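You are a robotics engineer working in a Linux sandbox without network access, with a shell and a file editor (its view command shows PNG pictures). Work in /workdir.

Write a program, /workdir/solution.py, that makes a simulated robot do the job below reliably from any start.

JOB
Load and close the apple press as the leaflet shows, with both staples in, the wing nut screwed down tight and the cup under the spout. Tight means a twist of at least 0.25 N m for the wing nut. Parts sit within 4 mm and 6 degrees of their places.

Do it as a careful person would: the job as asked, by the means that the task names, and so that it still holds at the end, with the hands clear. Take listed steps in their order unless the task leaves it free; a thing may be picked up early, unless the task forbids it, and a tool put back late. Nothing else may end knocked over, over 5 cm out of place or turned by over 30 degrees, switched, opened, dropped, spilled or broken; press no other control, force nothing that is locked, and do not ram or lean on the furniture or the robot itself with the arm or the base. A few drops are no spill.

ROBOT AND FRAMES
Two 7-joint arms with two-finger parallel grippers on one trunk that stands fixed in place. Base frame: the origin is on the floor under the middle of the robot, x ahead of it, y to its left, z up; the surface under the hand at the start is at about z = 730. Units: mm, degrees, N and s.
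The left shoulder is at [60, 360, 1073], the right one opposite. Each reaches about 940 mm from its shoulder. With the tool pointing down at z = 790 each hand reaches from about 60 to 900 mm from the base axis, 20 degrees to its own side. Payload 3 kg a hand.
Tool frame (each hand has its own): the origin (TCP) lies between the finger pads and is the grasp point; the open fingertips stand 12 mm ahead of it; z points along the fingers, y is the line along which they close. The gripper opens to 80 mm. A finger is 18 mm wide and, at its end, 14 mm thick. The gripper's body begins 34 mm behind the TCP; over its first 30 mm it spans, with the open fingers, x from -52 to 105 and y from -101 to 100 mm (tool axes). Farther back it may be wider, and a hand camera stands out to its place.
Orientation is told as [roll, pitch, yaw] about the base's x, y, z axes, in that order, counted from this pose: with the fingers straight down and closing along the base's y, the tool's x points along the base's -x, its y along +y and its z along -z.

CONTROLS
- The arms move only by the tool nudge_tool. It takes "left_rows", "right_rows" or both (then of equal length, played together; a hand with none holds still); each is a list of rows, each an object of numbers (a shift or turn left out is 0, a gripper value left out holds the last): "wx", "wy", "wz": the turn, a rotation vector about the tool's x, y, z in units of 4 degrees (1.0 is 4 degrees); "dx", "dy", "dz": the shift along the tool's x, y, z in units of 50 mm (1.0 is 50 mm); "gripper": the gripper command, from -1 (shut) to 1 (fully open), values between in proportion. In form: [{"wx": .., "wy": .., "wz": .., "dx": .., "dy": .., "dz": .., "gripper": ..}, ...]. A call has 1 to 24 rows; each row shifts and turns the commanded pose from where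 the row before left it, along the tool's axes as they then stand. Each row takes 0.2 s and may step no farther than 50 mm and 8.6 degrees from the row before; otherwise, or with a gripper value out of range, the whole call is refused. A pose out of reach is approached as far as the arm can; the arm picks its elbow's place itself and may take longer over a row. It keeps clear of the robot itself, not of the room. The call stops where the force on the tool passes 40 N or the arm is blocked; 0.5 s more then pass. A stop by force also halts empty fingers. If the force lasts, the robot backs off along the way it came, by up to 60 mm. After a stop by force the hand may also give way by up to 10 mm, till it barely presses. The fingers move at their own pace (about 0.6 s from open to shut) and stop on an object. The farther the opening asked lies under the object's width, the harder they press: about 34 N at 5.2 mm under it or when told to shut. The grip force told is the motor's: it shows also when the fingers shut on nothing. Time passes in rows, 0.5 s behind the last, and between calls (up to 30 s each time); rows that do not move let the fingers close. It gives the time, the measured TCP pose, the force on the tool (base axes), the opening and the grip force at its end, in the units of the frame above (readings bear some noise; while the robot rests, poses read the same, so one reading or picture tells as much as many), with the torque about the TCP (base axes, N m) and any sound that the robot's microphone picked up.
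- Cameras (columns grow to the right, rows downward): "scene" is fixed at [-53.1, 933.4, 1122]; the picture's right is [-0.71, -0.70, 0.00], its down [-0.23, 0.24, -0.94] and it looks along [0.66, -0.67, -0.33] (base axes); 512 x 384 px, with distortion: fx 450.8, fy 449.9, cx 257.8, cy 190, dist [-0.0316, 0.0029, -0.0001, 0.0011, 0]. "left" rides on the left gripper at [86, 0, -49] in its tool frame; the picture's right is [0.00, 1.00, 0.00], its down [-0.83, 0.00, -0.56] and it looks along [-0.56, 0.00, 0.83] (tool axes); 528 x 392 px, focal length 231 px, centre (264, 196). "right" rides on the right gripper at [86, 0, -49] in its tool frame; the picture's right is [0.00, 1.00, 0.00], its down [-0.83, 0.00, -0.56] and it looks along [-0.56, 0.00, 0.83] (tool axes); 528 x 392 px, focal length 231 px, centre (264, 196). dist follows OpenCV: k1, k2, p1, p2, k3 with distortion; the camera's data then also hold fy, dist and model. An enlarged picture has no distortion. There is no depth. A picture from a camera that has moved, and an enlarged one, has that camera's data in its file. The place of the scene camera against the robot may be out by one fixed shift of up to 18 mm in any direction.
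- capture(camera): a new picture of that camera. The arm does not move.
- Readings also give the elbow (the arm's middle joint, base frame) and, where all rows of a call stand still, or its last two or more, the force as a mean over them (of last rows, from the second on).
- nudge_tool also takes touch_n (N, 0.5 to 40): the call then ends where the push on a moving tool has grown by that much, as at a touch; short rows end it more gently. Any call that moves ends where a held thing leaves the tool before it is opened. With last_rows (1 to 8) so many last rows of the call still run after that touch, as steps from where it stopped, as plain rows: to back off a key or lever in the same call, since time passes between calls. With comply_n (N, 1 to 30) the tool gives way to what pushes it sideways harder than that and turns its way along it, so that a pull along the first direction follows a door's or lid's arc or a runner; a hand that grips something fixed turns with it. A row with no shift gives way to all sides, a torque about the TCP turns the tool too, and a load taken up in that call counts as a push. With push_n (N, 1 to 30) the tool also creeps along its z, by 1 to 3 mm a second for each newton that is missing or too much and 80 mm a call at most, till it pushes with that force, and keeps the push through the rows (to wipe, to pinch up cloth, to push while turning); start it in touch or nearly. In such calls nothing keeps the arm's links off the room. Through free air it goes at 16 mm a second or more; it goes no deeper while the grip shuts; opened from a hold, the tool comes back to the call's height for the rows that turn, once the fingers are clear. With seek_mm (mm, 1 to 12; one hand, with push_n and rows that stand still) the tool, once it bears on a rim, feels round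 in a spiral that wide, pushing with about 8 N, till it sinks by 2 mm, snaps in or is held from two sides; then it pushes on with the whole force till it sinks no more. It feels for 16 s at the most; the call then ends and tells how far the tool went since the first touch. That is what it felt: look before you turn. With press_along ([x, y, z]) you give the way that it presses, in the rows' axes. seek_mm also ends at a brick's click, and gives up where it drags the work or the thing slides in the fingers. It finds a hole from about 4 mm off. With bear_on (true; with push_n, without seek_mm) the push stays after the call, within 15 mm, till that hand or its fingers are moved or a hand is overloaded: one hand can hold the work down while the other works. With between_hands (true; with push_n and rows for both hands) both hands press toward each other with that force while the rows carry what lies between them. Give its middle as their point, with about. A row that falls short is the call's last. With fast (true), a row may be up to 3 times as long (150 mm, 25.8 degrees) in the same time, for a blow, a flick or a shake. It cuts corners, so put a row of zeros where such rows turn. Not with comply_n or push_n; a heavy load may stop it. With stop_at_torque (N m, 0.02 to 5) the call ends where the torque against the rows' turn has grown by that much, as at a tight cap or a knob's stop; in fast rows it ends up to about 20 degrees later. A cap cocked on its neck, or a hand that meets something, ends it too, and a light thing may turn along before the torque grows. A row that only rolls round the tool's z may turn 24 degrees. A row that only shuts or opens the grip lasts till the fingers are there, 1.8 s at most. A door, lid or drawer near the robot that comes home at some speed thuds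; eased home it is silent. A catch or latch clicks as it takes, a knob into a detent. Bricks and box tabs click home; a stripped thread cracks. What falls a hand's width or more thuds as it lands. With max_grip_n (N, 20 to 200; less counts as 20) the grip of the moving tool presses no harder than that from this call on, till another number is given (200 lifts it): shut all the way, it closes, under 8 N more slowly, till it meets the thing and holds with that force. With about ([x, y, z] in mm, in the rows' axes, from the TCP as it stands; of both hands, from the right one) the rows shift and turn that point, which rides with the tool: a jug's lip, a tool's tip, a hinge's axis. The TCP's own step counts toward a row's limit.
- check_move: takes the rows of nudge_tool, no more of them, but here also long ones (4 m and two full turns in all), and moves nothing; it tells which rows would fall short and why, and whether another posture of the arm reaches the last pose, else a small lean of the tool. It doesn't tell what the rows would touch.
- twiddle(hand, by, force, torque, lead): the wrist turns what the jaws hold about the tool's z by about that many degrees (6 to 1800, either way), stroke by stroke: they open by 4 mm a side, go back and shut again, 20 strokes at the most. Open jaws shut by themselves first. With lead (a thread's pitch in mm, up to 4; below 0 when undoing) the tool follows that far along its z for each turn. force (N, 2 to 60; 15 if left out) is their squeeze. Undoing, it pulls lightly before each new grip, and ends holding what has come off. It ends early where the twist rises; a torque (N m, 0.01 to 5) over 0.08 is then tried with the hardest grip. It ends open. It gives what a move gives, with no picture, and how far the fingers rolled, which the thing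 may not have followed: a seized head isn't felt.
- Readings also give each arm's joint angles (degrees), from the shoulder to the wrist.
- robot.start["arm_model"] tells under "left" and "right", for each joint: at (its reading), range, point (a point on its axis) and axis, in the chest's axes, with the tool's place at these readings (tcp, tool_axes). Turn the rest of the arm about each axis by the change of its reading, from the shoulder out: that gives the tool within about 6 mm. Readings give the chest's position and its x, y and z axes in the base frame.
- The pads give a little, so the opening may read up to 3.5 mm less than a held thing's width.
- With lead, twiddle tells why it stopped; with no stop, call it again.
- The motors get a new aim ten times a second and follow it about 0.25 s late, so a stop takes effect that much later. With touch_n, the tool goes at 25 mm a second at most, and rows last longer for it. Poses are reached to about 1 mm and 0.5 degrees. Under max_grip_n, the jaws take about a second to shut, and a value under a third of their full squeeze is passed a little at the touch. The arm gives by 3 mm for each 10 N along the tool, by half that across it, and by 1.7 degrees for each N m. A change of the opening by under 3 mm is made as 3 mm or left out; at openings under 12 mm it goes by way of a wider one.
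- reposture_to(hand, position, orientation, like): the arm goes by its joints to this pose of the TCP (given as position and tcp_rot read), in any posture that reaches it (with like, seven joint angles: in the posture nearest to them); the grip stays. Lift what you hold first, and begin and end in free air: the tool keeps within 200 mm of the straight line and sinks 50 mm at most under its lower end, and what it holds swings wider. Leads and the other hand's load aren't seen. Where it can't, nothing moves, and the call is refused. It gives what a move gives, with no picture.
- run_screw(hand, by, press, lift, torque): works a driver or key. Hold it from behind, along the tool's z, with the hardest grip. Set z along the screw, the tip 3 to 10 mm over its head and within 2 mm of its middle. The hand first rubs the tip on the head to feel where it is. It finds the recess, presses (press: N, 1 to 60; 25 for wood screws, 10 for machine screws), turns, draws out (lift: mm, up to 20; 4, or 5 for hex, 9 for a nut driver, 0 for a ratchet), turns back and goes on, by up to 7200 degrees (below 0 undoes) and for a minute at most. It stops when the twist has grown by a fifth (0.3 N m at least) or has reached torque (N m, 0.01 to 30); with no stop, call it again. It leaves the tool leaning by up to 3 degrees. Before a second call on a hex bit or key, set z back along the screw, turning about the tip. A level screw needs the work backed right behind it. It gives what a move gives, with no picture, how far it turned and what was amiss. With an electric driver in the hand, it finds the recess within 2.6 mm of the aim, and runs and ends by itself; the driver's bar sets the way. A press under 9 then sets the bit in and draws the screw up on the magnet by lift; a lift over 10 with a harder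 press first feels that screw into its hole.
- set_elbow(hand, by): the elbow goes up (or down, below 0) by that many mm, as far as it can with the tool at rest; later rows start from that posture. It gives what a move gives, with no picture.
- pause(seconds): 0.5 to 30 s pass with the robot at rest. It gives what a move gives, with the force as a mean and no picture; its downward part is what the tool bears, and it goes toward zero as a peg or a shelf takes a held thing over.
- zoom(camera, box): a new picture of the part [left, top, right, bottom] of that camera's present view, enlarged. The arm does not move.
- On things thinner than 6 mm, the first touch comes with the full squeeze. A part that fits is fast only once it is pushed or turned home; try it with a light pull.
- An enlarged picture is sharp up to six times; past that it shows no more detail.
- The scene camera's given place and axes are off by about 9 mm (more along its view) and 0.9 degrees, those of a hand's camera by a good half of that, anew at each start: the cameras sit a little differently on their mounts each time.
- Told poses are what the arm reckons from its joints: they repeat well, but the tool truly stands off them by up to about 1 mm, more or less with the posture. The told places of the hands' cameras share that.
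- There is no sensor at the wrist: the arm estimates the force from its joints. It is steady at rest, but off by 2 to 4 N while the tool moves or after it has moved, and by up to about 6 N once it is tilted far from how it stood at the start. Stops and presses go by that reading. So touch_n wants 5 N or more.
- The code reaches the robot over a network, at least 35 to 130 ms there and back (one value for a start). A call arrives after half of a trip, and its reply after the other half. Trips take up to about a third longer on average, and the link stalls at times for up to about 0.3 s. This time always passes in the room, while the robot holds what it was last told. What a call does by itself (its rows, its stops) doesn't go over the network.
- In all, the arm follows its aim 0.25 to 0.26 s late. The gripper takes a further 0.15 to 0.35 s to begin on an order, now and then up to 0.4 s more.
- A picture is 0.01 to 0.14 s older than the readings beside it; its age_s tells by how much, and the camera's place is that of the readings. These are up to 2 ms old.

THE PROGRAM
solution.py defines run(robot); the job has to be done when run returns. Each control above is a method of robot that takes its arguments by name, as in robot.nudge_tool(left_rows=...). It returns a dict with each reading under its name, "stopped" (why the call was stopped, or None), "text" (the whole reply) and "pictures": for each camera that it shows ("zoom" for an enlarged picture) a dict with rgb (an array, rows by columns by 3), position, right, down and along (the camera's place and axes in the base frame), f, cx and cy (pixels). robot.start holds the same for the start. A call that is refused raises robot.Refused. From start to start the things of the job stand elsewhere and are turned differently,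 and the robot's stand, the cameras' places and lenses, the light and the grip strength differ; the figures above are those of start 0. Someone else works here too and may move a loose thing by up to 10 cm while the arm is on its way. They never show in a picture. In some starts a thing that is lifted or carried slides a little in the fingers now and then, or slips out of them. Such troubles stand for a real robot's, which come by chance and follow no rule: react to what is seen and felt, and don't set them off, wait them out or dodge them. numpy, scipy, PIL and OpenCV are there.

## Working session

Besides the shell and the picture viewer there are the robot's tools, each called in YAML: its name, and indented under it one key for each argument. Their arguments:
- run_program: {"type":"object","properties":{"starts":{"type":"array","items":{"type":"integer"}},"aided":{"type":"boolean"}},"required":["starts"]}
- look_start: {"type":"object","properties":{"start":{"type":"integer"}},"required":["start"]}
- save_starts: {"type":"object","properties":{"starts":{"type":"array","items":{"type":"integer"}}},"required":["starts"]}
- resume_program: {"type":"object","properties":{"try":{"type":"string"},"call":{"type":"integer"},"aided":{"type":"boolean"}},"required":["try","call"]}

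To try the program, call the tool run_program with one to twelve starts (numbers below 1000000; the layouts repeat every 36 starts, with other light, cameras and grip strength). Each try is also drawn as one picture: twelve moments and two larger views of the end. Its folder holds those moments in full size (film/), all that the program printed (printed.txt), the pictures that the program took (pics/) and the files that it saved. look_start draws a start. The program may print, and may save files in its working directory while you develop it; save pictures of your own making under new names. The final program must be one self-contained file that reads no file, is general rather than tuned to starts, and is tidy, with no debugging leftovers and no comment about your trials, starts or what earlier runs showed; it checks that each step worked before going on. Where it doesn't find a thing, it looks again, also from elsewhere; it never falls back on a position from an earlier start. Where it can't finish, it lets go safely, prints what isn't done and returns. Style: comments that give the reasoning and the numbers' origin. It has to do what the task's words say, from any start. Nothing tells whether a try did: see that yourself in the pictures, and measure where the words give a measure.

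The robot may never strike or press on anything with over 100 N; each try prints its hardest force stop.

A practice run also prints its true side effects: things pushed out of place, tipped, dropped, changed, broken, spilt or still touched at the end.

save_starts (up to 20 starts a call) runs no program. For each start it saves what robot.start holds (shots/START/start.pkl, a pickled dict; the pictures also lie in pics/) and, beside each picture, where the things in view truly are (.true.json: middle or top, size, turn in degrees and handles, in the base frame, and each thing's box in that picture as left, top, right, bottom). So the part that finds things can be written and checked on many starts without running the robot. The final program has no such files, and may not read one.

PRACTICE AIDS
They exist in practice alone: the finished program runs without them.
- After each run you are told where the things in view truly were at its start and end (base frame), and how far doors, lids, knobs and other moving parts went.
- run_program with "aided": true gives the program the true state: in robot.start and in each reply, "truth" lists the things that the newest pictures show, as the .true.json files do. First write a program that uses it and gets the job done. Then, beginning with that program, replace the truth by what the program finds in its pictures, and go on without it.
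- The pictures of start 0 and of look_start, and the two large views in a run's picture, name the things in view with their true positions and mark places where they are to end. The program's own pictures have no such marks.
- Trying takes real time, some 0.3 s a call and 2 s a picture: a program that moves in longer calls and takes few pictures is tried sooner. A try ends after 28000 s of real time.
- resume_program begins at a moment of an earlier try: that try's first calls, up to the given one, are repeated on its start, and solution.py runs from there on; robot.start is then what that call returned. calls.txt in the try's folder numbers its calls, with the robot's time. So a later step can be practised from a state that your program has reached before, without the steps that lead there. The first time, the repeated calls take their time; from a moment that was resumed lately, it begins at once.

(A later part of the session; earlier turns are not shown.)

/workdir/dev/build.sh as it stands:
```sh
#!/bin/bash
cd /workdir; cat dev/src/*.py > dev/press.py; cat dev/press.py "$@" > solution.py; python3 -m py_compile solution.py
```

```bash
cd /workdir; ./dev/build.sh; awk '$1>=169 && $1<=490' runs/056_start300/dev.txt | grep -v "misfit\|loc stand\|missing" | cut -c1-190 | sed 's/np.float64//g'
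```

```text
169 PRINT Looking again: the basket half was DROPPED.
172 look around basket half [605.0, 269.0, 945.0]
187    find basket half 297 s []
187 survey
232    find basket half 758 s [((0.89), 2, [908.0, 330.0, 770.0], 'err [-0.9, -0.7, 0.4] -0.8 tilt 90.0/90')]
232 == basket half rest 1 right lean 20 roll 0 skew 0 cost 4.0 MEET z138 lean 52 place [447.0, 415.0, 770.0] grip [79.0, 5.0, 25.0] t 465.4
237       reposture right 
245      loc basket half 0.85 513 by [0.3, -1.6, 0.0] 0.1 err [-0.7, -1.3, -1.0] -0.1 tilt 90.0/90
245      loc basket half 0.85 514 by [-0.3, 0.1, 0.5] 0.1 err [-1.0, -1.2, -0.5] -0.2 tilt 90.0/90
251      loc basket half 0.77 424 by [0.3, 0.1, 0.0] 0.1 err [-0.4, -1.1, -1.0] 0.0 tilt 90.0/90
252      grasp right w 9.0 of 10 off 0.6 F [-0.1, -0.5, 0.0]
254      held basket half 0.81 393 by [-0.4, -0.3, -1.8] 1.2 err [-1.0, -1.9, -1.4] -1.7 tilt 90.3/90
261      held basket half 0.75 392 by [-1.1, -1.1, 0.0] 0.4 err [-0.9, 0.1, 0.7] 1.5 tilt 14.0/14
267      held basket half 0.76 397 by [-0.4, -0.4, -0.0] 0.1 err [-1.9, 0.3, 0.9] 1.3 tilt 14.6/14
269      loc basket half 0.75 416 by [0.9, -0.2, -1.1] 0.9 err [-0.6, 0.7, 0.0] 0.6 tilt 14.2/14
271      loc basket half 0.78 317 by [1.4, 0.1, -0.9] 0.8 err [-0.1, 0.8, 0.1] 0.6 tilt 14.4/14
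273      grasp left w 9.4 of 9 off 0.4 F [1.6, 0.3, -0.5]
281      held basket half 0.82 257 by [-0.4, -0.2, -0.6] 1.3 err [-0.1, 0.5, -0.4] 0.2 tilt 13.8/14
289      held basket half 0.68 259 by [-0.5, -3.4, -5.6] 3.1 err [-0.3, -1.1, 0.5] 0.9 tilt 2.3/2
291      held basket half 0.75 225 by [0.1, 0.0, -0.2] 0.3 err [0.2, -1.6, -0.2] -0.1 tilt 0.3/0
296      lower True [0.3, 0.3, 0.2] w 8.7 F [1.9, 2.5, 1.9]
302      loc basket half 0.72 500 by [-0.4, 0.5, -0.0] 0.2 err [-0.6, -1.1, -0.1] -0.3 tilt 0.0/0
302      loc basket half 0.74 510 by [-0.0, -0.1, 0.3] 0.2 err [-0.6, -1.3, 0.2] -0.3 tilt 0.2/0
302      loc basket half 0.72 500 by [-0.0, 0.0, 0.0] 0.0 err [-0.6, -1.1, -0.1] -0.3 tilt 0.0/0
302      loc basket half 0.74 508 by [0.1, -0.1, 0.3] 0.2 err [-0.5, -1.2, 0.2] -0.2 tilt 0.2/0
302 == basket half rest 2 left lean 20 roll 0.0 skew 0 cost 8.1 DRAG [-82.0, -58.0] [908.0, 330.0, 770.0] grip [0.0, 98.0, 44.0] t 616.9
308      loc basket half 0.63 416 by [-0.1, 1.0, -0.0] 0.1 err [-1.0, 0.3, 0.4] -0.6 tilt 90.0/90
308      loc basket half 0.64 415 by [0.1, -0.0, 0.2] 0.3 err [-1.0, 0.3, 0.5] -0.5 tilt 90.3/90
314      loc basket half 0.63 332 by [-0.0, 0.3, 0.0] 0.0 err [-1.1, 0.6, 0.4] -0.7 tilt 90.0/90
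317 PRINT Looking again: the basket half has been moved to where a grip fits.
320 look around basket half [826.0, 273.0, 770.0]
333    find basket half 125 s [((0.88), 2, [833.0, 274.0, 770.0], 'err [-1.3, -0.6, 0.4] -0.4 tilt 90.0/90')]
333 == basket half rest 2 left lean 40 roll 0 skew 0 cost 6.3 MEET z119 lean 45 place [833.0, 274.0, 770.0] grip [-96.0, 21.0, 66.0] t 674.4
338      loc basket half 0.6 369 by [0.2, 0.3, 0.0] 0.1 err [-1.0, -0.3, 0.4] -0.3 tilt 90.0/90
338      loc basket half 0.62 367 by [-0.2, 0.2, 0.4] 0.2 err [-1.2, -0.1, 0.8] -0.4 tilt 89.8/90
340 PRINT Looking again: the left hand touched something on its way to the basket half.
343 look around basket half [833.0, 275.0, 770.0]
346       reposture left 
357 == basket half rest 2 left lean -20 roll 0 skew 0 cost 7.0 MEET z125 lean 45 place [833.0, 274.0, 770.0] grip [-96.0, 20.0, 66.0] t 749.8
363      loc basket half 0.56 314 by [0.5, -1.2, 0.0] 0.2 err [-0.8, -0.9, 0.4] -0.1 tilt 90.0/90
363      loc basket half 0.65 321 by [-0.5, 1.0, 0.9] 0.3 err [-1.3, 0.1, 1.3] -0.3 tilt 90.1/90
366      loc basket half 0.54 148 by [0.3, -0.7, -0.0] 0.2 err [-0.5, -1.6, 0.4] 0.1 tilt 90.0/90
367      grasp left w 15.9 of 16 off 1.9 F [1.7, -0.7, 0.2]
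369      held basket half 0.56 118 by [-1.8, -3.4, -17.7] 10.5 err [-0.9, -0.8, 2.6] -12.0 tilt 89.9/90
374      held basket half 0.16 118 by [0.1, 0.4, 0.6] 0.5 err [45.9, 29.2, 56.2] 28.7 tilt 69.2/70
374 PRINT Looking again: the basket half does not lie in the fingers as it was gripped.
383      lower True [-0.3, 0.5, 0.1] w 15.9 F [0.2, 1.1, 1.2]
391 look around basket half [738.0, 312.0, 770.0]
408      loc block 0.22 265 by [1.3, -1.4, -0.0] 1.6 err [226.5, 149.1, -0.2] 44.5 tilt 0.0/0
408    find block 17 s [((0.92), 1, [675.0, 99.0, 739.0], 'err [179.0, 103.9, -1.7] 49.9 tilt 96.6/0')]
408 == basket half rest 2 left lean -20 roll 0 skew 0 cost 7.2 MEET z125 lean 45 place [737.0, 314.0, 770.0] grip [-96.0, 20.0, 66.0] t 844.0
414      loc basket half 0.58 312 by [1.1, -0.9, -0.0] 0.1 err [0.0, -1.1, 0.4] 0.4 tilt 90.0/90
414      loc basket half 0.65 319 by [-1.0, 0.6, 0.8] 0.5 err [-0.9, -0.5, 1.2] 0.3 tilt 90.1/90
420      loc basket half 0.62 132 by [1.0, -1.2, -0.0] 0.1 err [0.0, -1.3, 0.4] 0.5 tilt 90.0/90
421      grasp left w 15.9 of 16 off 0.6 F [0.9, 0.7, -0.2]
423      held basket half 0.56 107 by [1.1, -4.9, -18.5] 11.0 err [-0.5, -0.7, 1.8] -11.7 tilt 89.7/90
430      held basket half 0.1 109 by [-0.1, 0.1, -0.2] 0.1 err [25.2, 19.5, 42.1] 1.8 tilt 69.2/70
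430 PRINT Looking again: the basket half does not lie in the fingers as it was gripped.
437      lower True [0.4, -0.1, 0.5] w 15.9 F [0.4, 0.8, 0.9]
445 look around basket half [744.0, 266.0, 770.0]
464 == basket half rest 2 left lean 40 roll 0 skew 0 cost 6.9 MEET z119 lean 45 place [745.0, 266.0, 770.0] grip [-96.0, 21.0, 66.0] t 950.1
469      loc basket half 0.59 371 by [0.5, 0.4, -0.0] 0.1 err [0.1, 0.6, 0.4] -0.1 tilt 90.0/90
469      loc basket half 0.59 371 by [-0.1, 0.1, 0.4] 0.1 err [-0.0, 0.7, 0.8] -0.1 tilt 90.0/90
475      loc basket half 0.4 228 by [-0.2, -0.7, -0.0] 0.1 err [-0.1, 0.9, 0.4] -0.2 tilt 90.0/90
476      grasp left w 15.9 of 16 off 0.7 F [0.5, -0.6, -0.4]
478      held basket half 0.55 260 by [-1.1, -4.8, -18.1] 10.5 err [-0.8, 0.7, 1.6] -11.5 tilt 89.6/90
484      held basket half 0.15 264 by [-0.4, -0.1, -0.1] 0.2 err [46.7, 27.5, 23.9] 61.3 tilt 74.5/75
484 PRINT Looking again: the basket half does not lie in the fingers as it was gripped.
```

```bash
cd /workdir; awk '$1>=166 && $1<=470' runs/056_start314/dev.txt | grep -v "misfit\|loc stand\|missing\|loc basket" | cut -c1-190 | sed 's/np.float64//g'
```

```text
166 PRINT Looking again: the basket half was DROPPED.
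169 look around basket half [536.0, 470.0, 923.0]
183    find basket half 309 s [((0.86), 2, [421.0, 559.0, 770.0], 'err [0.3, -0.4, 0.4] -0.3 tilt 90.0/90')]
183 == basket half rest 0 left lean 45 roll 0.0 skew 0 cost 3.5 place [599.0, 575.0, 774.0] grip [42.0, 67.0, 88.0] t 328.4
194      grasp left w 9.5 of 9 off 0.4 F [0.1, -1.4, 0.7]
196      held basket half 0.8 183 by [-1.6, -0.8, -0.3] 1.6 err [0.8, -0.6, -0.6] -0.9 tilt 0.5/0
204      held basket half 0.81 189 by [-0.6, -0.3, -0.4] 0.6 err [0.4, 0.4, -0.6] -0.2 tilt 0.2/1
206      held basket half 0.82 171 by [-0.3, 0.2, 0.0] 0.3 err [0.1, 0.4, 0.4] 0.1 tilt 0.2/0
211      lower True [1.3, -1.1, 4.6] w 9.5 F [-1.6, -1.2, 0.9]
217 == basket half rest 2 left lean 0 roll 0.0 skew 0 cost 7.6 DRAG [94.0, 35.0] [421.0, 559.0, 770.0] grip [0.0, 96.0, 44.0] t 402.3
233 PRINT Looking again: the basket half has been moved to where a grip fits.
236 look around basket half [515.0, 595.0, 770.0]
253    find basket half 228 s [((0.83), 2, [503.0, 590.0, 770.0], 'err [0.6, -0.3, 0.4] 0.3 tilt 90.0/90')]
253 == basket half rest 2 left lean 0 roll 0.0 skew 0 cost 7.6 DRAG [29.0, -7.0] [503.0, 590.0, 770.0] grip [0.0, 96.0, 44.0] t 467.3
264 PRINT Looking again: the basket half has been moved to where a grip fits.
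267 look around basket half [532.0, 583.0, 770.0]
283    find basket half 218 s [((0.83), 2, [523.0, 586.0, 770.0], 'err [0.1, -0.4, 0.4] 0.3 tilt 90.0/90')]
283 == basket half rest 2 left lean 0 roll 0.0 skew 0 cost 7.6 DRAG [22.0, -20.0] [523.0, 586.0, 770.0] grip [0.0, 96.0, 44.0] t 543.3
294 PRINT Looking again: the basket half has been moved to where a grip fits.
297 look around basket half [545.0, 565.0, 770.0]
314    find basket half 174 s [((0.85), 2, [535.0, 575.0, 770.0], 'err [-0.3, -0.2, 0.4] 0.1 tilt 90.0/90')]
314 == basket half rest 2 left lean 40 roll 0 skew 0 cost 9.3 MEET z198 lean 45 place [535.0, 575.0, 770.0] grip [96.0, 21.0, 66.0] t 622.5
330      grasp left w 16.0 of 16 off 0.7 F [-2.0, -1.8, -3.0]
332      held basket half 0.61 248 by [2.1, 1.5, -11.7] 7.0 err [-0.2, -1.1, 0.6] 7.4 tilt 89.7/90
342      held basket half 0.17 247 by [-0.0, -1.1, 0.0] 0.4 err [39.9, 3.8, 98.5] -14.3 tilt 108.3/108
342 PRINT Looking again: the basket half does not lie in the fingers as it was gripped.
353      lower True [0.7, 1.9, 0.3] w 16.0 F [-0.1, -2.3, 0.9]
361 look around basket half [330.0, 472.0, 770.0]
376 == basket half rest 2 right lean -20 roll 0 skew 0 cost 5.8 MEET z196 lean 52 place [330.0, 473.0, 770.0] grip [-96.0, 20.0, 66.0] t 761.1
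378       reposture left 
379 PRINT Looking again: the right hand finds no way.
379 == basket half rest 2 left lean -20 roll 0 skew 0 cost 6.6 MEET z197 lean 52 place [330.0, 473.0, 770.0] grip [96.0, 20.0, 66.0] t 777.3
386 PRINT Looking again: the left hand touched something on its way to the basket half.
389 look around basket half [330.0, 472.0, 770.0]
402       reposture left 
404 == basket half rest 2 right lean -20 roll 0 skew 0 cost 5.8 MEET z196 lean 52 place [330.0, 473.0, 770.0] grip [-96.0, 20.0, 66.0] t 824.9
406       reposture left 
407 PRINT Looking again: the right hand finds no way.
407 == basket half rest 2 left lean -20 roll 0 skew 0 cost 6.6 MEET z197 lean 52 place [330.0, 473.0, 770.0] grip [96.0, 20.0, 66.0] t 841.1
419      grasp left w 16.0 of 16 off 0.2 F [-0.3, -0.8, 0.5]
421      held basket half 0.6 111 by [-0.1, -0.4, 0.5] 0.1 err [0.8, -0.1, 1.0] -0.2 tilt 89.8/90
431      held basket half 0.53 115 by [-0.8, -0.1, -0.6] 0.3 err [0.8, 1.0, 1.4] -48.9 tilt 102.4/103
437      held basket half 0.54 114 by [-0.3, 0.1, 0.1] 0.2 err [1.3, 1.8, 0.7] -48.9 tilt 102.2/103
445      grasp right w 9.5 of 9 off 0.3 F [-1.2, 0.0, 0.6]
454      held basket half 0.58 217 by [0.0, -0.6, -0.4] 0.5 err [0.3, 0.3, 1.4] -47.0 tilt 102.0/102
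456       reposture right LOADED
460      held basket half 0.66 214 by [0.1, -0.8, -0.6] 0.8 err [-1.3, -1.8, -0.9] -1.0 tilt 0.6/1
462      held basket half 0.75 198 by [0.3, -0.1, -0.0] 0.6 err [-0.7, -2.7, -0.1] 0.1 tilt 0.9/1
467      lower True [-0.1, 0.4, 4.1] w 9.5 F [-3.2, 0.3, -0.1]
```

```bash
cd /workdir && ls && diff -q solution.py dev/solution_v11.py; wc -l dev/src/*.py solution.py; cat dev/build.sh; ls runs | tail -30
```

```text
__pycache__
dev
pics
runs
shots
solution.py
start0
tmp
   228 dev/src/10_geometry.py
   387 dev/src/20_parts.py
   620 dev/src/30_planning.py
   178 dev/src/40_hands.py
   461 dev/src/50_vision.py
   649 dev/src/60_job.py
  2523 solution.py
  5046 total
#!/bin/bash
cd /workdir; cat dev/src/*.py > dev/press.py; cat dev/press.py "$@" > solution.py; python3 -m py_compile solution.py
047_start333
048_start324
049_start324
050_start324
051_start301
051_start302
051_start304
051_start305
051_start306
051_start308
051_start309
051_start311
051_start312
051_start313
052_start305
053_start305
054_start308
055_start306
056_start300
056_start303
056_start307
056_start310
056_start314
056_start315
056_start316
056_start317
056_start318
056_start319
056_start320
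056_start322
```

```bash
cd /workdir && cat dev/src/10_geometry.py dev/src/20_parts.py
```

```text
"""Loads and closes the apple press with two arms, guided by the hand cameras.

The order is the leaflet's: bags, basket halves, staples, boards, two layers of blocks,
thrust plate, wing nut, cup.

The parts are found in a survey of the table and measured by fitting solid models to
the edges in the pictures. A planner picks hand and grip for each part; the screw
stands high above most places, so the hand mostly has to lean. A part that no grip
takes straight to its place is put down on a free spot first, or drawn to one.

Each part is looked at before the grip, in the hand, and in its place. Whatever does not
agree with the plan raises a Trouble; the hands then let go and look again from several
sides. A part that has tipped over is righted by passing it from hand to hand, and one
that was pushed out of its place is put on anew, after what lies on it has been taken off.

Units: mm, degrees, N. A frame or pose is a 4 x 4 matrix, in the base frame unless told otherwise.
"""
import itertools
from collections import Counter
from contextlib import suppress
from dataclasses import dataclass, replace
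from functools import cache, cached_property

import cv2
import numpy as np
from numpy.linalg import inv, norm
from scipy.ndimage import maximum_filter1d
from scipy.spatial import ConvexHull, cKDTree
from scipy.spatial.transform import Rotation

HANDS = ("left", "right")
TABLE = 730.0  # height of the table, from the task


class Trouble(Exception):
    """A step did not work. The text tells what was seen or felt; thing is what to take another look at."""

    def __init__(self, text, thing=None):
        super().__init__(text)
        self.thing = thing


class Refusal(Trouble):
    """The robot has refused a call, and nothing has moved."""


class Lost(Trouble):
    """A thing has to be looked for anew."""

    def __init__(self, thing, how):
        super().__init__(f"the {thing.kind.name} {how}", thing)


class Unseen(Lost):
    def __init__(self, thing):
        super().__init__(thing, "does not show where it was")


def besides(things, *left_out):
    return [thing for thing in things if thing not in left_out]


# ---------------------------------------------------------------- frames and solids

def rot(vector):
    return Rotation.from_rotvec(vector, degrees=True).as_matrix()


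def rotvec(matrix):
    return Rotation.from_matrix(matrix).as_rotvec(degrees=True)


def frame(position=(0, 0, 0), axes=np.eye(3)):
    pose = np.eye(4)
    pose[:3, :3], pose[:3, 3] = axes, position
    return pose


def upright(x, y, z, yaw):
    return frame((x, y, z), rot([0, 0, yaw]))


def twist(step):
    """The frame for three shifts and three turns."""
    return frame(step[:3], rot(step[3:6]))


def apply(pose, points):
    return np.asarray(points, float) @ pose[:3, :3].T + pose[:3, 3]


def shifted(pose, x=0.0, y=0.0, z=0.0):
    return frame((x, y, z)) @ pose


def at_height(pose, z):
    return shifted(pose, z=z - pose[2, 3])


def yaw_of(pose):
    return np.degrees(np.arctan2(pose[1, 0] - pose[0, 1], pose[0, 0] + pose[1, 1]))


def tilt_of(pose):
    return np.degrees(np.arccos(np.clip(pose[2, 2], -1, 1)))


def facing(tool):
    """The level direction in which a slanting tool points."""
    return tool[:3, 2] * [1, 1, 0] / norm(tool[:2, 2])


def wrap(angle, period=360.0):
    return (angle + period / 2) % period - period / 2


def between(start, end, share):
    turn = rot(share * rotvec(end[:3, :3] @ start[:3, :3].T))
    return frame(start[:3, 3] + share * (end[:3, 3] - start[:3, 3]), turn @ start[:3, :3])


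def apart(first, second):
    """Distance and angle between two frames."""
    return norm(first[:3, 3] - second[:3, 3]), norm(rotvec(first[:3, :3].T @ second[:3, :3]))


def box(x0, x1, y0, y1, z0, z1):
    return np.array(list(itertools.product((x0, x1), (y0, y1), (z0, z1))), float)


def arc(radius, z, first, last, count, x=0.0, y=0.0):
    angle = np.radians(np.linspace(first, last, count))
    return np.c_[x + radius * np.cos(angle), y + radius * np.sin(angle), np.full(count, float(z))]


def circle(radius, z, x=0.0, y=0.0, count=36):
    return arc(radius, z, 0, 360 - 360 / count, count, x, y)


def lathe(profile, x=0.0, y=0.0, count=36):
    """Points of a round body, from pairs of radius and height."""
    return np.vstack([circle(radius, z, x, y, count) for radius, z in profile])


def segment(radius, chord, z, count=19):
    """The outline of the part of a disc that lies beyond y = chord."""
    first = np.degrees(np.arcsin(chord / radius))
    return arc(radius, z, first, 180 - first, count)


class Solid:
    """The convex hull of some points; a plain one hides things but shows no edges."""

    def __init__(self, points, plain=False):
        hull = ConvexHull(points)
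        faces = hull.equations
        self.corners = hull.points[hull.vertices]
        self.triangles = hull.points[hull.simplices]
        self.planes = faces[np.unique(np.round(faces, 4), axis=0, return_index=True)[1]]
        self.middle = self.corners.mean(0)
        self.radius = norm(self.corners - self.middle, axis=1).max()
        edges = [[*hull.points[np.delete(hull.simplices[i], k)], faces[i, :3], faces[j, :3]]
                 for i in range(len(faces)) for k, j in enumerate(hull.neighbors[i])
                 if j > i and faces[i, :3] @ faces[j, :3] < 0.99999 and not plain]
        self.edges = np.array(edges).reshape(-1, 4, 3)  # two ends, two face normals

    def surface(self, gap):
        """Points all over the solid, about gap apart."""
        points = []
        for a, b, c in self.triangles:
            count = int(np.ceil(max(norm(a - b), norm(b - c), norm(c - a)) / gap)) * 2
            i, j = np.tril_indices(count + 1)
            points.append(a + np.outer(i, b - a) / count + np.outer(j, c - b) / count)
        points = np.vstack([self.corners] + points)
        keep = np.unique(np.round(points / gap), axis=0, return_index=True)[1]
        return points[np.union1d(keep, np.arange(len(self.corners)))]


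class Shape:
    """Convex solids, and closed lines drawn on their level faces (holes, rims, the cup's ring)."""

    def __init__(self, solids, lines=()):
        self.solids = solids
        self.corners = np.vstack([solid.corners for solid in solids])
        self.middle = (self.corners.min(0) + self.corners.max(0)) / 2
        self.radius = norm(self.corners - self.middle, axis=1).max()
        drawn = [np.stack([line, np.roll(line, 1, 0), 0 * line + [0, 0, 1], 0 * line], 1) for line in lines]
        self.edges = np.vstack([solid.edges for solid in solids] + drawn)

    def surface(self, gap):
        return np.vstack([solid.surface(gap) for solid in self.solids])

    def reach(self, eye, rays, swell):
        """How far each ray from the eye gets before it meets the shape, grown by swell."""
        reach = np.full(len(rays), np.inf)
        for solid in self.solids:
            middle = solid.middle - eye
            near = np.flatnonzero(middle @ middle - (rays @ middle) ** 2 < (solid.radius + 5) ** 2)
            if len(near):
                slope = rays[near] @ solid.planes[:, :3].T + 1e-12
                cuts = (swell - solid.planes[:, :3] @ eye - solid.planes[:, 3]) / slope
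                enters = np.where(slope < 0, cuts, 0).max(1)
                leaves = np.where(slope > 0, cuts, np.inf).min(1)
                reach[near] = np.minimum(reach[near], np.where(enters < leaves, enters, np.inf))
        return reach

    def outline(self, eye, gap):
        """Points on the silhouette and the creases in sight, with their directions.

        They are gap radians apart as seen from the eye, or more where that gives over 600.
        """
        a, b, first, second = self.edges.transpose(1, 0, 2)
        front, back = ((eye - a) * first).sum(1) > 0, ((eye - a) * second).sum(1) > 0
        shown = (front != back) | (front & ((first * second).sum(1) < 0.5))  # a crease under 60 degrees hardly shows
        a, b = a[shown], b[shown]
        length = norm(np.cross(a - eye, b - eye), axis=1) / (((a + b) / 2 - eye) ** 2).sum(1)
        ends = np.cumsum(length)
        along = np.arange(gap / 2, ends[-1], max(gap, ends[-1] / 600))
        k = np.searchsorted(ends, along)
        points = b[k] - (b - a)[k] * ((ends[k] - along) / length[k])[:, None]
        distance = norm(points - eye, axis=1)
        seen = self.reach(eye, (points - eye) / distance[:, None], -0.15) > distance - 0.4
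        return points[seen], ((b - a) / norm(b - a, axis=1)[:, None])[k[seen]]

    def holds(self, points, swell):
        """Which points lie in the shape, grown by swell."""
        return np.any([(points @ solid.planes[:, :3].T + solid.planes[:, 3]).max(-1) < swell
                       for solid in self.solids], 0)

# ---------------------------------------------------------------- the parts
# Sizes are measured in enlarged pictures of the parts. Each frame lies on the part's
# foot; for half-round parts in the middle of the full circle, the part towards +y.
# The stand's frame lies on the table under the screw, x towards the spout.

BASE_TOP, SPOUT_FOOT, TRAY_FLOOR, DISC_TOP, SCREW_TOP = 18.0, 70.4, 76.0, 80.0, 248.0
BAG_HEIGHT, BASKET_HEIGHT, LUG_TOP = 74.0, 88.0, 74.0
BOARD_THICKNESS, BLOCK_HEIGHT, PLATE_HEIGHT = 12.0, 22.0, 20.0
STAVE_PITCH, HOLE_X, HOLE_Y, RING_X = 16.15, 95.0, 12.0, 146.0
PRONG, HOLDER_TOP, HOLDER_SEAT = 30.0, 34.0, 31.0


def stand_shape(plain=False):
    # Base board, tray, spout and screw; the ring that marks the cup's place, and the tray's inner rim.
    return Shape([Solid(box(-109.2, 189.4, -109.4, 109.4, 0, BASE_TOP - 0.6), plain),
                  Solid(lathe([(103, 72), (103, 89.8)], count=48), plain),
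                  Solid(box(102, 129, -12, 12, SPOUT_FOOT, 89.8), plain),
                  Solid(lathe([(7.9, DISC_TOP), (7.9, SCREW_TOP - 2.5), (6, SCREW_TOP - 0.5)], count=20))],
                 [circle(radius, BASE_TOP + 0.4, RING_X) for radius in (28.7, 31.3)] + [circle(98.9, 90, count=48)])


def bag_shape():
    # Radius, flat side and height of its sections; they are 2 % narrower than a circle's segment.
    profile = [(66.2, 18.2, 0), (71.4, 14.4, 6), (72.1, 14.8, 20), (71.9, 15.1, 66), (70.1, 16.1, 71), (66.1, 18.1, 74),
               (60, 21, BAG_HEIGHT + 0.5)]
    return Shape([Solid(np.vstack([segment(*ring) for ring in profile]) * [0.979, 1, 1])])


def basket_shape():
    # Eleven staves, and at each end a lug with a hole for a staple's prong.
    staves = [Solid(apply(upright(0, 0, 0, 90 + k * STAVE_PITCH), box(75.3, 83, -8.6, 8.6, 0, BASKET_HEIGHT - 0.2)))
              for k in range(-5, 6)]
    lugs = [Solid(box(83, 103.8, 4.1, 19.7, 58, LUG_TOP) * [side, 1, 1]) for side in (1, -1)]
    return Shape(staves + lugs, [circle(3.5, LUG_TOP + 0.2, side * HOLE_X, HOLE_Y, 16) for side in (1, -1)])


def staple_shape():
    # Two pointed prongs, their bridge, and a tab to hold it by.
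    prongs = [Solid(lathe([(1.1, 0), (2.4, 5), (2.4, PRONG + 1)], y=side * 11.6, count=12)) for side in (1, -1)]
    return Shape(prongs + [Solid(box(-3.5, 3.5, -15.6, 15.6, PRONG + 0.9, PRONG + 6)),
                           Solid(box(-1.9, 1.9, -10.7, 10.7, PRONG + 6, PRONG + 30))])


def holder_shape():
    return Shape([Solid(box(-18, 18, -55, 55, 0, HOLDER_TOP - 0.5)), Solid(box(-28, 28, -60, 60, 0, 2.5))])


def board_shape():
    plank = np.vstack([segment(73.8, 2.2, z) for z in (0, BOARD_THICKNESS - 0.4)])
    return Shape([Solid(plank), Solid(box(-19.6, 19.6, 34.4, 48.5, BOARD_THICKNESS - 0.4, 27.2))])


def block_shape():
    return Shape([Solid(box(-11.7, 11.7, -49.5, 49.5, 0, BLOCK_HEIGHT - 0.4))])


def plate_shape():
    return Shape([Solid(lathe([(44.1, 0), (44.1, 5.6)])), Solid(lathe([(17, 5.6), (17, PLATE_HEIGHT)]))],
                 [circle(8.8, PLATE_HEIGHT + 0.2)])


def nut_shape():
    wings = [Solid(lathe([(radius, side * a), (radius, side * b)], count=16)[:, [2, 0, 1]] + [0, 0, 18])
             for side in (1, -1) for radius, a, b in ((5.6, 17, 45), (8.4, 45, 58))]
    return Shape([Solid(lathe([(18, 0), (18, 30)]))] + wings, [circle(8, 30.2)])


def cup_shape():
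    return Shape([Solid(lathe([(22.9, 0), (27.1, 44.5)]))], [circle(23.9, 44.7)])


def leaflet_shape():
    # An A3 card that leans back on a prop; x runs along its lower edge, y backwards.
    return Shape([Solid(np.vstack([box(-211, 211, -88, -86, 0, 0), box(-211, 211, 58, 60, 258, 258)])),
                  Solid(np.vstack([box(-200, 200, -80, 88, 0, 0), box(-200, 200, 56, 57, 248, 248)]), plain=True)])


# ---------------------------------------------------------------- the gripper and its grips

DOWN = np.diag([-1.0, 1.0, -1.0])  # the tool's axes at roll = pitch = yaw = 0
# A hand camera in the tool's frame, from the task.
CAMERA = frame((86, 0, -49), Rotation.from_matrix([[0, -0.827, -0.562], [1, 0, 0], [0, -0.562, 0.827]]).as_matrix())
SIGHT = rot([0, -24, 0])[:, 2]  # the middle of what the camera sees past the fingers
SCOOP = 40.0  # the roll at which the gripper's body is 6 mm above the table when an open finger is on it

# Tool frame; from the task's figures and from pictures taken by the other hand.
# A finger's y counts from its pad.
FINGER = Shape([Solid(box(-8.6, 8.6, 0, 9.5, -6, 9.6)), Solid(box(-8.6, 8.6, 9.6, 14.5, -6, 9.6)),
                Solid(np.vstack([box(-8.6, 8.6, 8.4, 15.9, -6, -6), box(-11, 11, 17.5, 25, -23.4, -23.4)])),
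                Solid(box(-11, 11, 12.5, 25, -40, -23.4), plain=True)])
HOUSING = Shape([Solid(np.vstack([box(-19, 19, -102, 101, -35, -35), box(-25, 25, -104, 101, -112, -112)])),
                 Solid(box(-52, -28, -17, 17, -77, -40)),
                 Solid(box(74, 108, -14, 14, -70, -33)),
                 Solid(np.vstack([box(74, 80, -5, 5, -68, -56), box(22, 28, -5, 5, -108, -96)])),
                 Solid(lathe([(46, -105), (46, -260)], count=12)),
                 Solid(box(-40, 40, -90, -40, -152, -108))])
FINGER_POINTS = np.vstack([FINGER.surface(4), Solid(box(-9, 9, 0, 14, 9, 12)).surface(4)])  # it touches 12 mm ahead
HOUSING_POINTS = HOUSING.surface(9)


def finger_points(opening):
    one = FINGER_POINTS + [0, opening / 2, 0]
    return np.vstack([one, one * [1, -1, 1]])


def in_hand(points, opening, swell):
    """Which points, in the tool's frame, lie in the gripper, grown by swell."""
    folded = np.c_[points[:, 0], np.abs(points[:, 1]) - opening / 2, points[:, 2]]
    return HOUSING.holds(points, swell) | FINGER.holds(folded, swell)


def tool_axes(heading, lean, roll=0.0):
    """The hand leans towards the heading, the camera on its upper side; below 0 away from it."""
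    return rot([0, 0, heading]) @ rot([roll, 0, 0]) @ rot([0, lean, 0]) @ DOWN


class Grip:
    """A way to hold a part: the tool's frame in the part's. Low cost means a surer hold.

    A grip that is rolled or skewed against the part's faces, which may themselves slant, gets to more
    places. The part may then turn between the pads, so such a grip is not exact: it only serves to move it aside.
    width is the part's between the pads, span the room that it takes between them before they shut.
    """

    def __init__(self, x, y, tip, heading, lean, width, cost=0.0, roll=0.0, skew=0.0, exact=True, slant=0.0):
        # tip is the height of the fingers' lowest corner: 12 mm ahead of the TCP, 9 mm aside.
        depth = 12 * np.cos(np.radians(lean)) + 9 * abs(np.sin(np.radians(lean)))
        self.tool = frame((x, y, tip + depth), tool_axes(heading + skew, lean, slant + roll))
        self.width, self.lean, self.roll, self.skew, self.rest = width, lean, roll, skew, None
        self.span = width / np.cos(np.radians(skew)) + 18 * np.tan(np.radians([abs(skew), abs(roll)])).sum()
        self.exact = exact and not roll and not skew
        self.cost = cost + abs(lean) / 60 + abs(roll) / 8 + abs(skew) / 18

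    def swung(self, pose):
        """Where a skewed grip may turn the part to while the jaws shut."""
        middle = apply(pose, self.tool[:3, 3])
        return frame(middle, rot([0, 0, self.skew])) @ frame(-middle) @ pose


def bag_grips():
    # Across the bag. At the press the inner finger has to pass the screw, hence off the middle.
    for x, heading, lean in itertools.product((0, 26, -26), (0, 180), (0, 15, -15, 25, -25, 35, 45)):
        back = np.sqrt(72 ** 2 - max(abs(x) - 9, 0) ** 2)
        yield Grip(x, (15 + back) / 2, 46 + max(lean - 30, 0) / 4, heading, lean, back - 15, abs(x) / 40)
    # At the edge of the reach also nearer to an end, where the two faces are askew anyway.
    for x, heading, lean in itertools.product((0, 26, -26, 44, -44), (0, 180), (0, -30, 30, 45)):
        back, wedge = np.sqrt(72 ** 2 - x ** 2), np.degrees(np.arcsin(x / 72)) / 2
        for roll, skew in itertools.product((0, 12, -12, 22, -22), (0, 15, -15, 30, -30)):
            yield Grip(x, (15 + back) / 2, 54, heading, lean, back - 14, abs(x) / 25, roll, skew - wedge, exact=False)


def basket_grips():
    # On the top of one stave; the middle ones carry the half in balance. At the press
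    # only 10 mm of it stand above the bag, so the shallow grip is for taking it from there.
    for k, flip, lean in itertools.product(range(-4, 5), (0, 180), (0, -25, 25, 45, 52)):
        x, y, _ = apply(upright(0, 0, 0, k * STAVE_PITCH), [0, 79.2, 0])
        for depth, cost in ((15, 0), (8.5, 2)):
            yield Grip(x, y, BASKET_HEIGHT - depth, k * STAVE_PITCH + flip, lean, 9, cost + 0.15 * k * k)


def staple_grips():
    # By the tab's narrow sides the gripper's long body passes beside the screw.
    # The more the hand leans, the less of the prongs its camera sees.
    for (x, tip), heading, lean in itertools.product(((2, 11), (-2, 11), (0, 16)), (0, 180), (0, -15, -30, 20, 40)):
        yield Grip(x, 0, PRONG + tip, heading, lean, 22, max(lean, 0) / 40 + (tip - 11) / 20)
    for heading, lean in itertools.product((90, -90), (0, -25, 25, 45)):
        yield Grip(0, 0, PRONG + 11, heading, lean, 5, 1.0)
    # At the edge of the reach, to lay it down nearer by.
    for heading, lean in itertools.product(range(0, 360, 90), (-42, 58)):
        yield Grip(0, 0, PRONG + 13, heading, lean, 5 if heading % 180 else 22, 1.0, exact=False)


def board_grips():
    # By the handle, lengthwise or across.
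    for flip, lean in itertools.product((0, 180), (0, -20, 20, -35, 35, 45)):
        yield Grip(0, 41.4, BOARD_THICKNESS + 2, 90 + flip, lean, 39.5)
        for x in (0, 10, -10):
            yield Grip(x, 41.4, BOARD_THICKNESS + 2, flip, lean, 14.5, 0.2 + abs(x) / 40)


def block_grips():
    # At 23 mm off the middle the inner finger has the most room between the screw and a board's handle.
    for y, heading, lean in itertools.product((0, 14, -14, 23, -23, 29, -29), (90, -90), (0, -24, 24, -35, 35, 45)):
        yield Grip(0, y, 3, heading, lean, 24, abs(y) / 40)
    # Next to the press or the leaflet, the gripper's long body has to turn or tilt away.
    for y, heading, lean, side in itertools.product((0, 32, -32), (90, -90), (0, -35, 35), (1, -1)):
        for roll, skew in ((0, 30), (0, 45), (15, 0), (15, 30), (-15, 30)):
            yield Grip(0, y, 13 if roll else 3, heading, lean, 24, abs(y) / 40, side * roll, side * skew)


def plate_grips():
    for heading, lean in itertools.product(range(0, 360, 30), (0, -20, 20, 35)):
        yield Grip(0, 0, 7.5, heading, lean, 34)


def plate_scoops():
    # Upside down it shows only its disc, which is wider than the jaws open. So the hand rolls,
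    # and its lower finger comes down to the table 8 mm beside the rim, to go under it (see Flip).
    for heading, side in itertools.product(range(0, 360, 30), (1, -1)):
        x, y, _ = rot([0, 0, heading]) @ [0, -29.5 * side, 0]
        yield Grip(x, y, 33, heading, 0, 80, exact=False, slant=SCOOP * side)


def nut_grips():
    # By the hub; the wings pass out between the fingers up to 40 degrees askew.
    for flip, askew, tip in itertools.product((0, 180), (0, 20, -20, 40, -40), (9, 18)):
        for lean, roll in ((0, 0), (-25, 0), (25, 0), (0, 15), (0, -15)):
            yield Grip(0, 0, tip, flip + askew, lean, 36, abs(askew) / 50 + (tip - 9) / 20, roll, exact=not lean)


def cup_grips():
    # A high grip, a little off the middle, keeps the hand clearer of the spout.
    for heading in range(0, 360, 15):
        for lean in (0, -15, -28, -40, 20, 40, 58):
            yield Grip(0, 0, 19, heading, lean, 52.5)
        for lean in (0, -10, -21):
            yield Grip(*rot([0, 0, heading])[:2, 0] * -5, 33, heading, lean, 53.5, 0.6)


def pinches(spots, tip, heading, width, slant=0.0, cost=0.0):
    """Grips on a part that has tipped over, at spots which leave room for the other hand."""
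    return [Grip(x, y, tip, heading + flip, lean, width, cost, roll, skew, slant=slant * np.cos(np.radians(flip)))
            for (x, y), flip, lean in itertools.product(spots, (0, 180), (0, -20, 20, 40))
            for roll, skew in ((0, 0), (0, 25), (0, -25), (0, 45), (0, -45), (18, 0), (-18, 0))]


class Rest:
    """A way for a part to lie on something level; turn takes it there from upright.

    period is the turn about the vertical after which it looks the same, 0 if it is round, and
    levels are the heights at which its section is telling. The grips are given as it lies.
    """

    def __init__(self, shape, turn, period, levels, grips=()):
        axes = rot(turn)
        self.frame = frame((0, 0, -(shape.corners @ axes[2]).min()), axes)
        self.centred = shifted(self.frame, *-(axes @ shape.middle)[:2])
        self.period, self.yaws, self.levels = period, range(0, period or 10, 10), levels
        self.choices = list(itertools.product(HANDS, grips := list(grips)))
        for grip in grips:
            grip.tool, grip.rest = inv(self.frame) @ grip.tool, self

    def at(self, x, y, z, yaw):
        """The part's frame when it lies like this, its middle over a point."""
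        return upright(x, y, z, yaw) @ self.centred

    def tilt(self, pose):
        return tilt_of(pose @ inv(self.frame))


class Kind:
    """A sort of part. tint is its colour against the table's (see View.tints); its first rest is upright."""

    def __init__(self, name, shape, count, tint, upright_rest, *other_rests):
        self.name, self.shape, self.count, self.tint = name, shape, count, tint
        self.upright = Rest(shape, (0, 0, 0), *upright_rest)
        self.rests = [self.upright] + [Rest(shape, *rest) for rest in other_rests]
        self.points = shape.surface(9)
        self.core = np.vstack([0.6 * solid.surface(9) + 0.4 * solid.middle for solid in shape.solids])


# The rests follow from each shape: the faces, and pairs of edges, on which it can come to lie.
FINGERTIP = Kind("finger", FINGER, 2, None, (360, ()))
GRIPPER = Kind("gripper", HOUSING, 2, None, (360, ()))
STAND = Kind("stand", stand_shape(), 1, (1.1, 0.18), (360, (17, 86)))
RING = Kind("ring", stand_shape(plain=True), 1, None, (360, ()))  # the stand, seen by the mark for the cup
LEAFLET = Kind("leaflet", leaflet_shape(), 1, None, (360, (2,)))
LEAFLET.upright.yaws = range(-120, -55, 5)  # it faces its reader
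HOLDER = Kind("staple holder", holder_shape(), 1, (0.23, 0.38), (180, (33,)))
BAG = Kind("bag", bag_shape(), 2, (0.12, 0.26), (360, (25, 62), bag_grips()),
           ((90, 0, 0), 360, (20,), pinches([(30, -37), (-30, -37)], 18, 0, BAG_HEIGHT)),
           ((-90, 0, 0), 360, (54,), pinches([(30, 37), (-30, 37)], 27, 0, BAG_HEIGHT)))
BASKET = Kind("basket half", basket_shape(), 2, (0.25, 0.25), (360, (40, 86), basket_grips()),
              ((-90, 0, 0), 360, (6, 72), pinches([(79, 25)], 64, 90, 10, 9) + pinches([(-79, 25)], 64, 90, 10, -9)),
              ((90, 0, 0), 360, (10, 74), pinches([(HOLE_X + 1, -66), (-HOLE_X - 1, -66)], 2, 0, 16)),
              ((0, 180, 0), 360, (40, 86),
               [grip for grip in basket_grips() if grip.cost < 1.1 and abs(grip.lean) < 50]))
STAPLE = Kind("staple", staple_shape(), 2, (0.25, 0.6), (180, (PRONG + 3,), staple_grips()),
              ((0, 90, 0), 360, (5,), pinches([(PRONG - 1, 0)], 1, 0, 31) + pinches([(14, 0)], 1, 0, 28, cost=1)
               + pinches([(PRONG + 20, 0)], 1, 0, 22, cost=1)),
              ((101.5, 0, 0), 360, (20, 30), pinches([(0, 1 - PRONG)], 11, 90, 7)
               + pinches([(0, -PRONG - 20)], 6, 90, 5, cost=1)))
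BOARD = Kind("board", board_shape(), 2, (0.15, 0.29), (360, (11,), board_grips()),
             # A finger has to keep out of the notch for the screw, 20 mm wide, in the middle of the straight edge.
             ((154, 0, 0), 360, (22,), pinches([(21, -36.6), (-21, -36.6)], 13, 0, 70.5, -13)),
             ((90, 0, 0), 360, (12, 44), pinches([(42, -6), (-42, -6)], 40, 0, BOARD_THICKNESS)),
             ((-90, 0, 0), 360, (32, 70), pinches([(45, 6), (-45, 6)], 54, 0, BOARD_THICKNESS)))
BLOCK = Kind("block", block_shape(), 4, (0.25, 0.15), (180, (21,), block_grips()),
             ((0, 90, 0), 180, (23,), pinches([(11, 34), (11, -34)], 4, 90, BLOCK_HEIGHT)))
PLATE = Kind("thrust plate", plate_shape(), 1, (-0.55, 0.13), (0, (5,), plate_grips()),
             ((180, 0, 0), 0, (19,), plate_scoops()))
NUT = Kind("wing nut", nut_shape(), 1, (0.9, 0.08), (180, (18,), nut_grips()),
           ((90, 0, 0), 360, (18,), pinches([(33, -18), (-33, -18)], 7, 0, 11)
            + pinches([(0, -15)], 7, 0, 30) + pinches([(0, -1)], 7, 90, 36, cost=1)),
           ((180, 0, 0), 180, (12,), pinches([(33, 0), (-33, 0)], 2, 0, 11) + pinches([(0, 0)], 9, 0, 36)))
CUP = Kind("cup", cup_shape(), 1, (-0.02, -0.07), (0, (43,), cup_grips()),
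           ((0, 84.6, 0), 360, (25,), pinches([(13, 0)], 14, 0, 49)),
           ((0, 180, 0), 0, (43,), [grip for heading in (0, 60, 120) for grip in pinches([(0, 0)], 27, heading, 48)]))


class Thing:
    """A part and where it is believed to be; place is set once it sits on the press."""

    def __init__(self, kind, pose):
        self.kind, self.pose, self.place, self.detours = kind, pose, None, 0
        self.clearness = 1.0  # how well it shows from near by, against other things

    def middle(self):
        return apply(self.pose, self.kind.shape.middle)

    @property
    def rest(self):
        return min(self.kind.rests, key=lambda rest: rest.tilt(self.pose))

    @property
    def up(self):
        """The direction that would be vertical if it lay level."""
        return (self.pose @ inv(self.rest.frame))[:3, 2]

    @property
    def askew(self):
        return self.rest.tilt(self.pose) > 0.01

    @property
    def rocks(self):
        """Whether it may have tipped onto a round side, where it can come to rest at any tilt."""
        return self.kind in (BAG, BASKET, BOARD, NUT) and self.rest is not self.kind.upright

    def keep_above_table(self):
        """A fit that is free to tilt may reach a little into the table, where no plan would find room for it."""
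        self.pose = shifted(self.pose, z=max(TABLE - apply(self.pose, self.kind.shape.corners)[:, 2].min(), 0))

    def slack(self, shift):
        """The spread (see Body) if it may be off by about this much. What lies level is kept level."""
        turn, askew = min(shift, 60 * shift / self.kind.shape.radius), self.askew
        return shift, shift, askew, askew, askew, turn if self.rest.period or askew else 0

    def reach(self, eye, rays):
        """How far each ray from the eye gets before it comes within 1 mm of the thing."""
        reach = np.full(len(rays), np.inf)
        near = norm(np.cross(rays, self.middle() - eye), axis=1) < self.kind.shape.radius + 1
        if near.any():
            reach[near] = self.kind.shape.reach(apply(inv(self.pose), eye), rays[near] @ self.pose[:3, :3], 1.0)
        return reach


def fingers_at(tool, opening):
    return [Thing(FINGERTIP, tool @ upright(0, 0, 0, yaw) @ frame((0, opening / 2, 0))) for yaw in (0, 180)]


class Place:
    """Where a part goes, in the stand's frame.

    It comes in level from the offset entry, at the height rise above the place, and
    then sinks. It may stop short by fall: where the fingers find no room, or the thread begins.
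    """

    def __init__(self, kind, pose, entry=(0, 0), rise=20.0, fall=0.0, period=None):
        self.kind, self.pose, self.entry, self.rise, self.fall = kind, pose, entry, rise, fall
        self.period = kind.upright.period if period is None else period

    def poses(self):
        return [self.pose @ upright(0, 0, 0, yaw) for yaw in range(0, 360, self.period or 30)]


def leaflet_steps():
    """The leaflet's steps 2 to 10; x and y are scaled off its view from above."""
    boards = DISC_TOP + BAG_HEIGHT
    lower = boards + BOARD_THICKNESS
    upper = lower + BLOCK_HEIGHT
    plate = upper + BLOCK_HEIGHT
    nut = plate + PLATE_HEIGHT
    sides = (1, -1)
    # The ways in keep each part off the screw and clear of the tray's rim or of the layer below.
    # The bags go a little further out, since the basket can only push them inwards.
    return [[Place(BAG, upright(0, 0.5 * s, DISC_TOP, 90 - 90 * s), (0, 45 * s), 25) for s in sides],
            [Place(BASKET, upright(0, 0, TRAY_FLOOR, 90 - 90 * s), (0, 60 * s), 30, fall=8) for s in sides],
            [Place(STAPLE, upright(HOLE_X * s, 0, TRAY_FLOOR + LUG_TOP - PRONG, 0), (15 * s, 0), PRONG + 8)
             for s in sides],
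            [Place(BOARD, upright(0, 0, boards, 90 - 90 * s), (0, 40 * s), 42) for s in sides],
            [Place(BLOCK, upright(40 * s, 0, lower, 0), (20 * s, 0), 28) for s in sides],
            [Place(BLOCK, upright(0, 30 * s, upper, 90), (0, 25 * s), 15) for s in sides],
            [Place(PLATE, upright(0, 0, plate, 0), rise=SCREW_TOP - plate + 8)],
            [Place(NUT, upright(0, 0, nut, 0), rise=SCREW_TOP - nut + 8, fall=SCREW_TOP - nut - 6, period=0)],
            [Place(CUP, upright(RING_X, 0, BASE_TOP, 0), (16, 0), 4)]]
```

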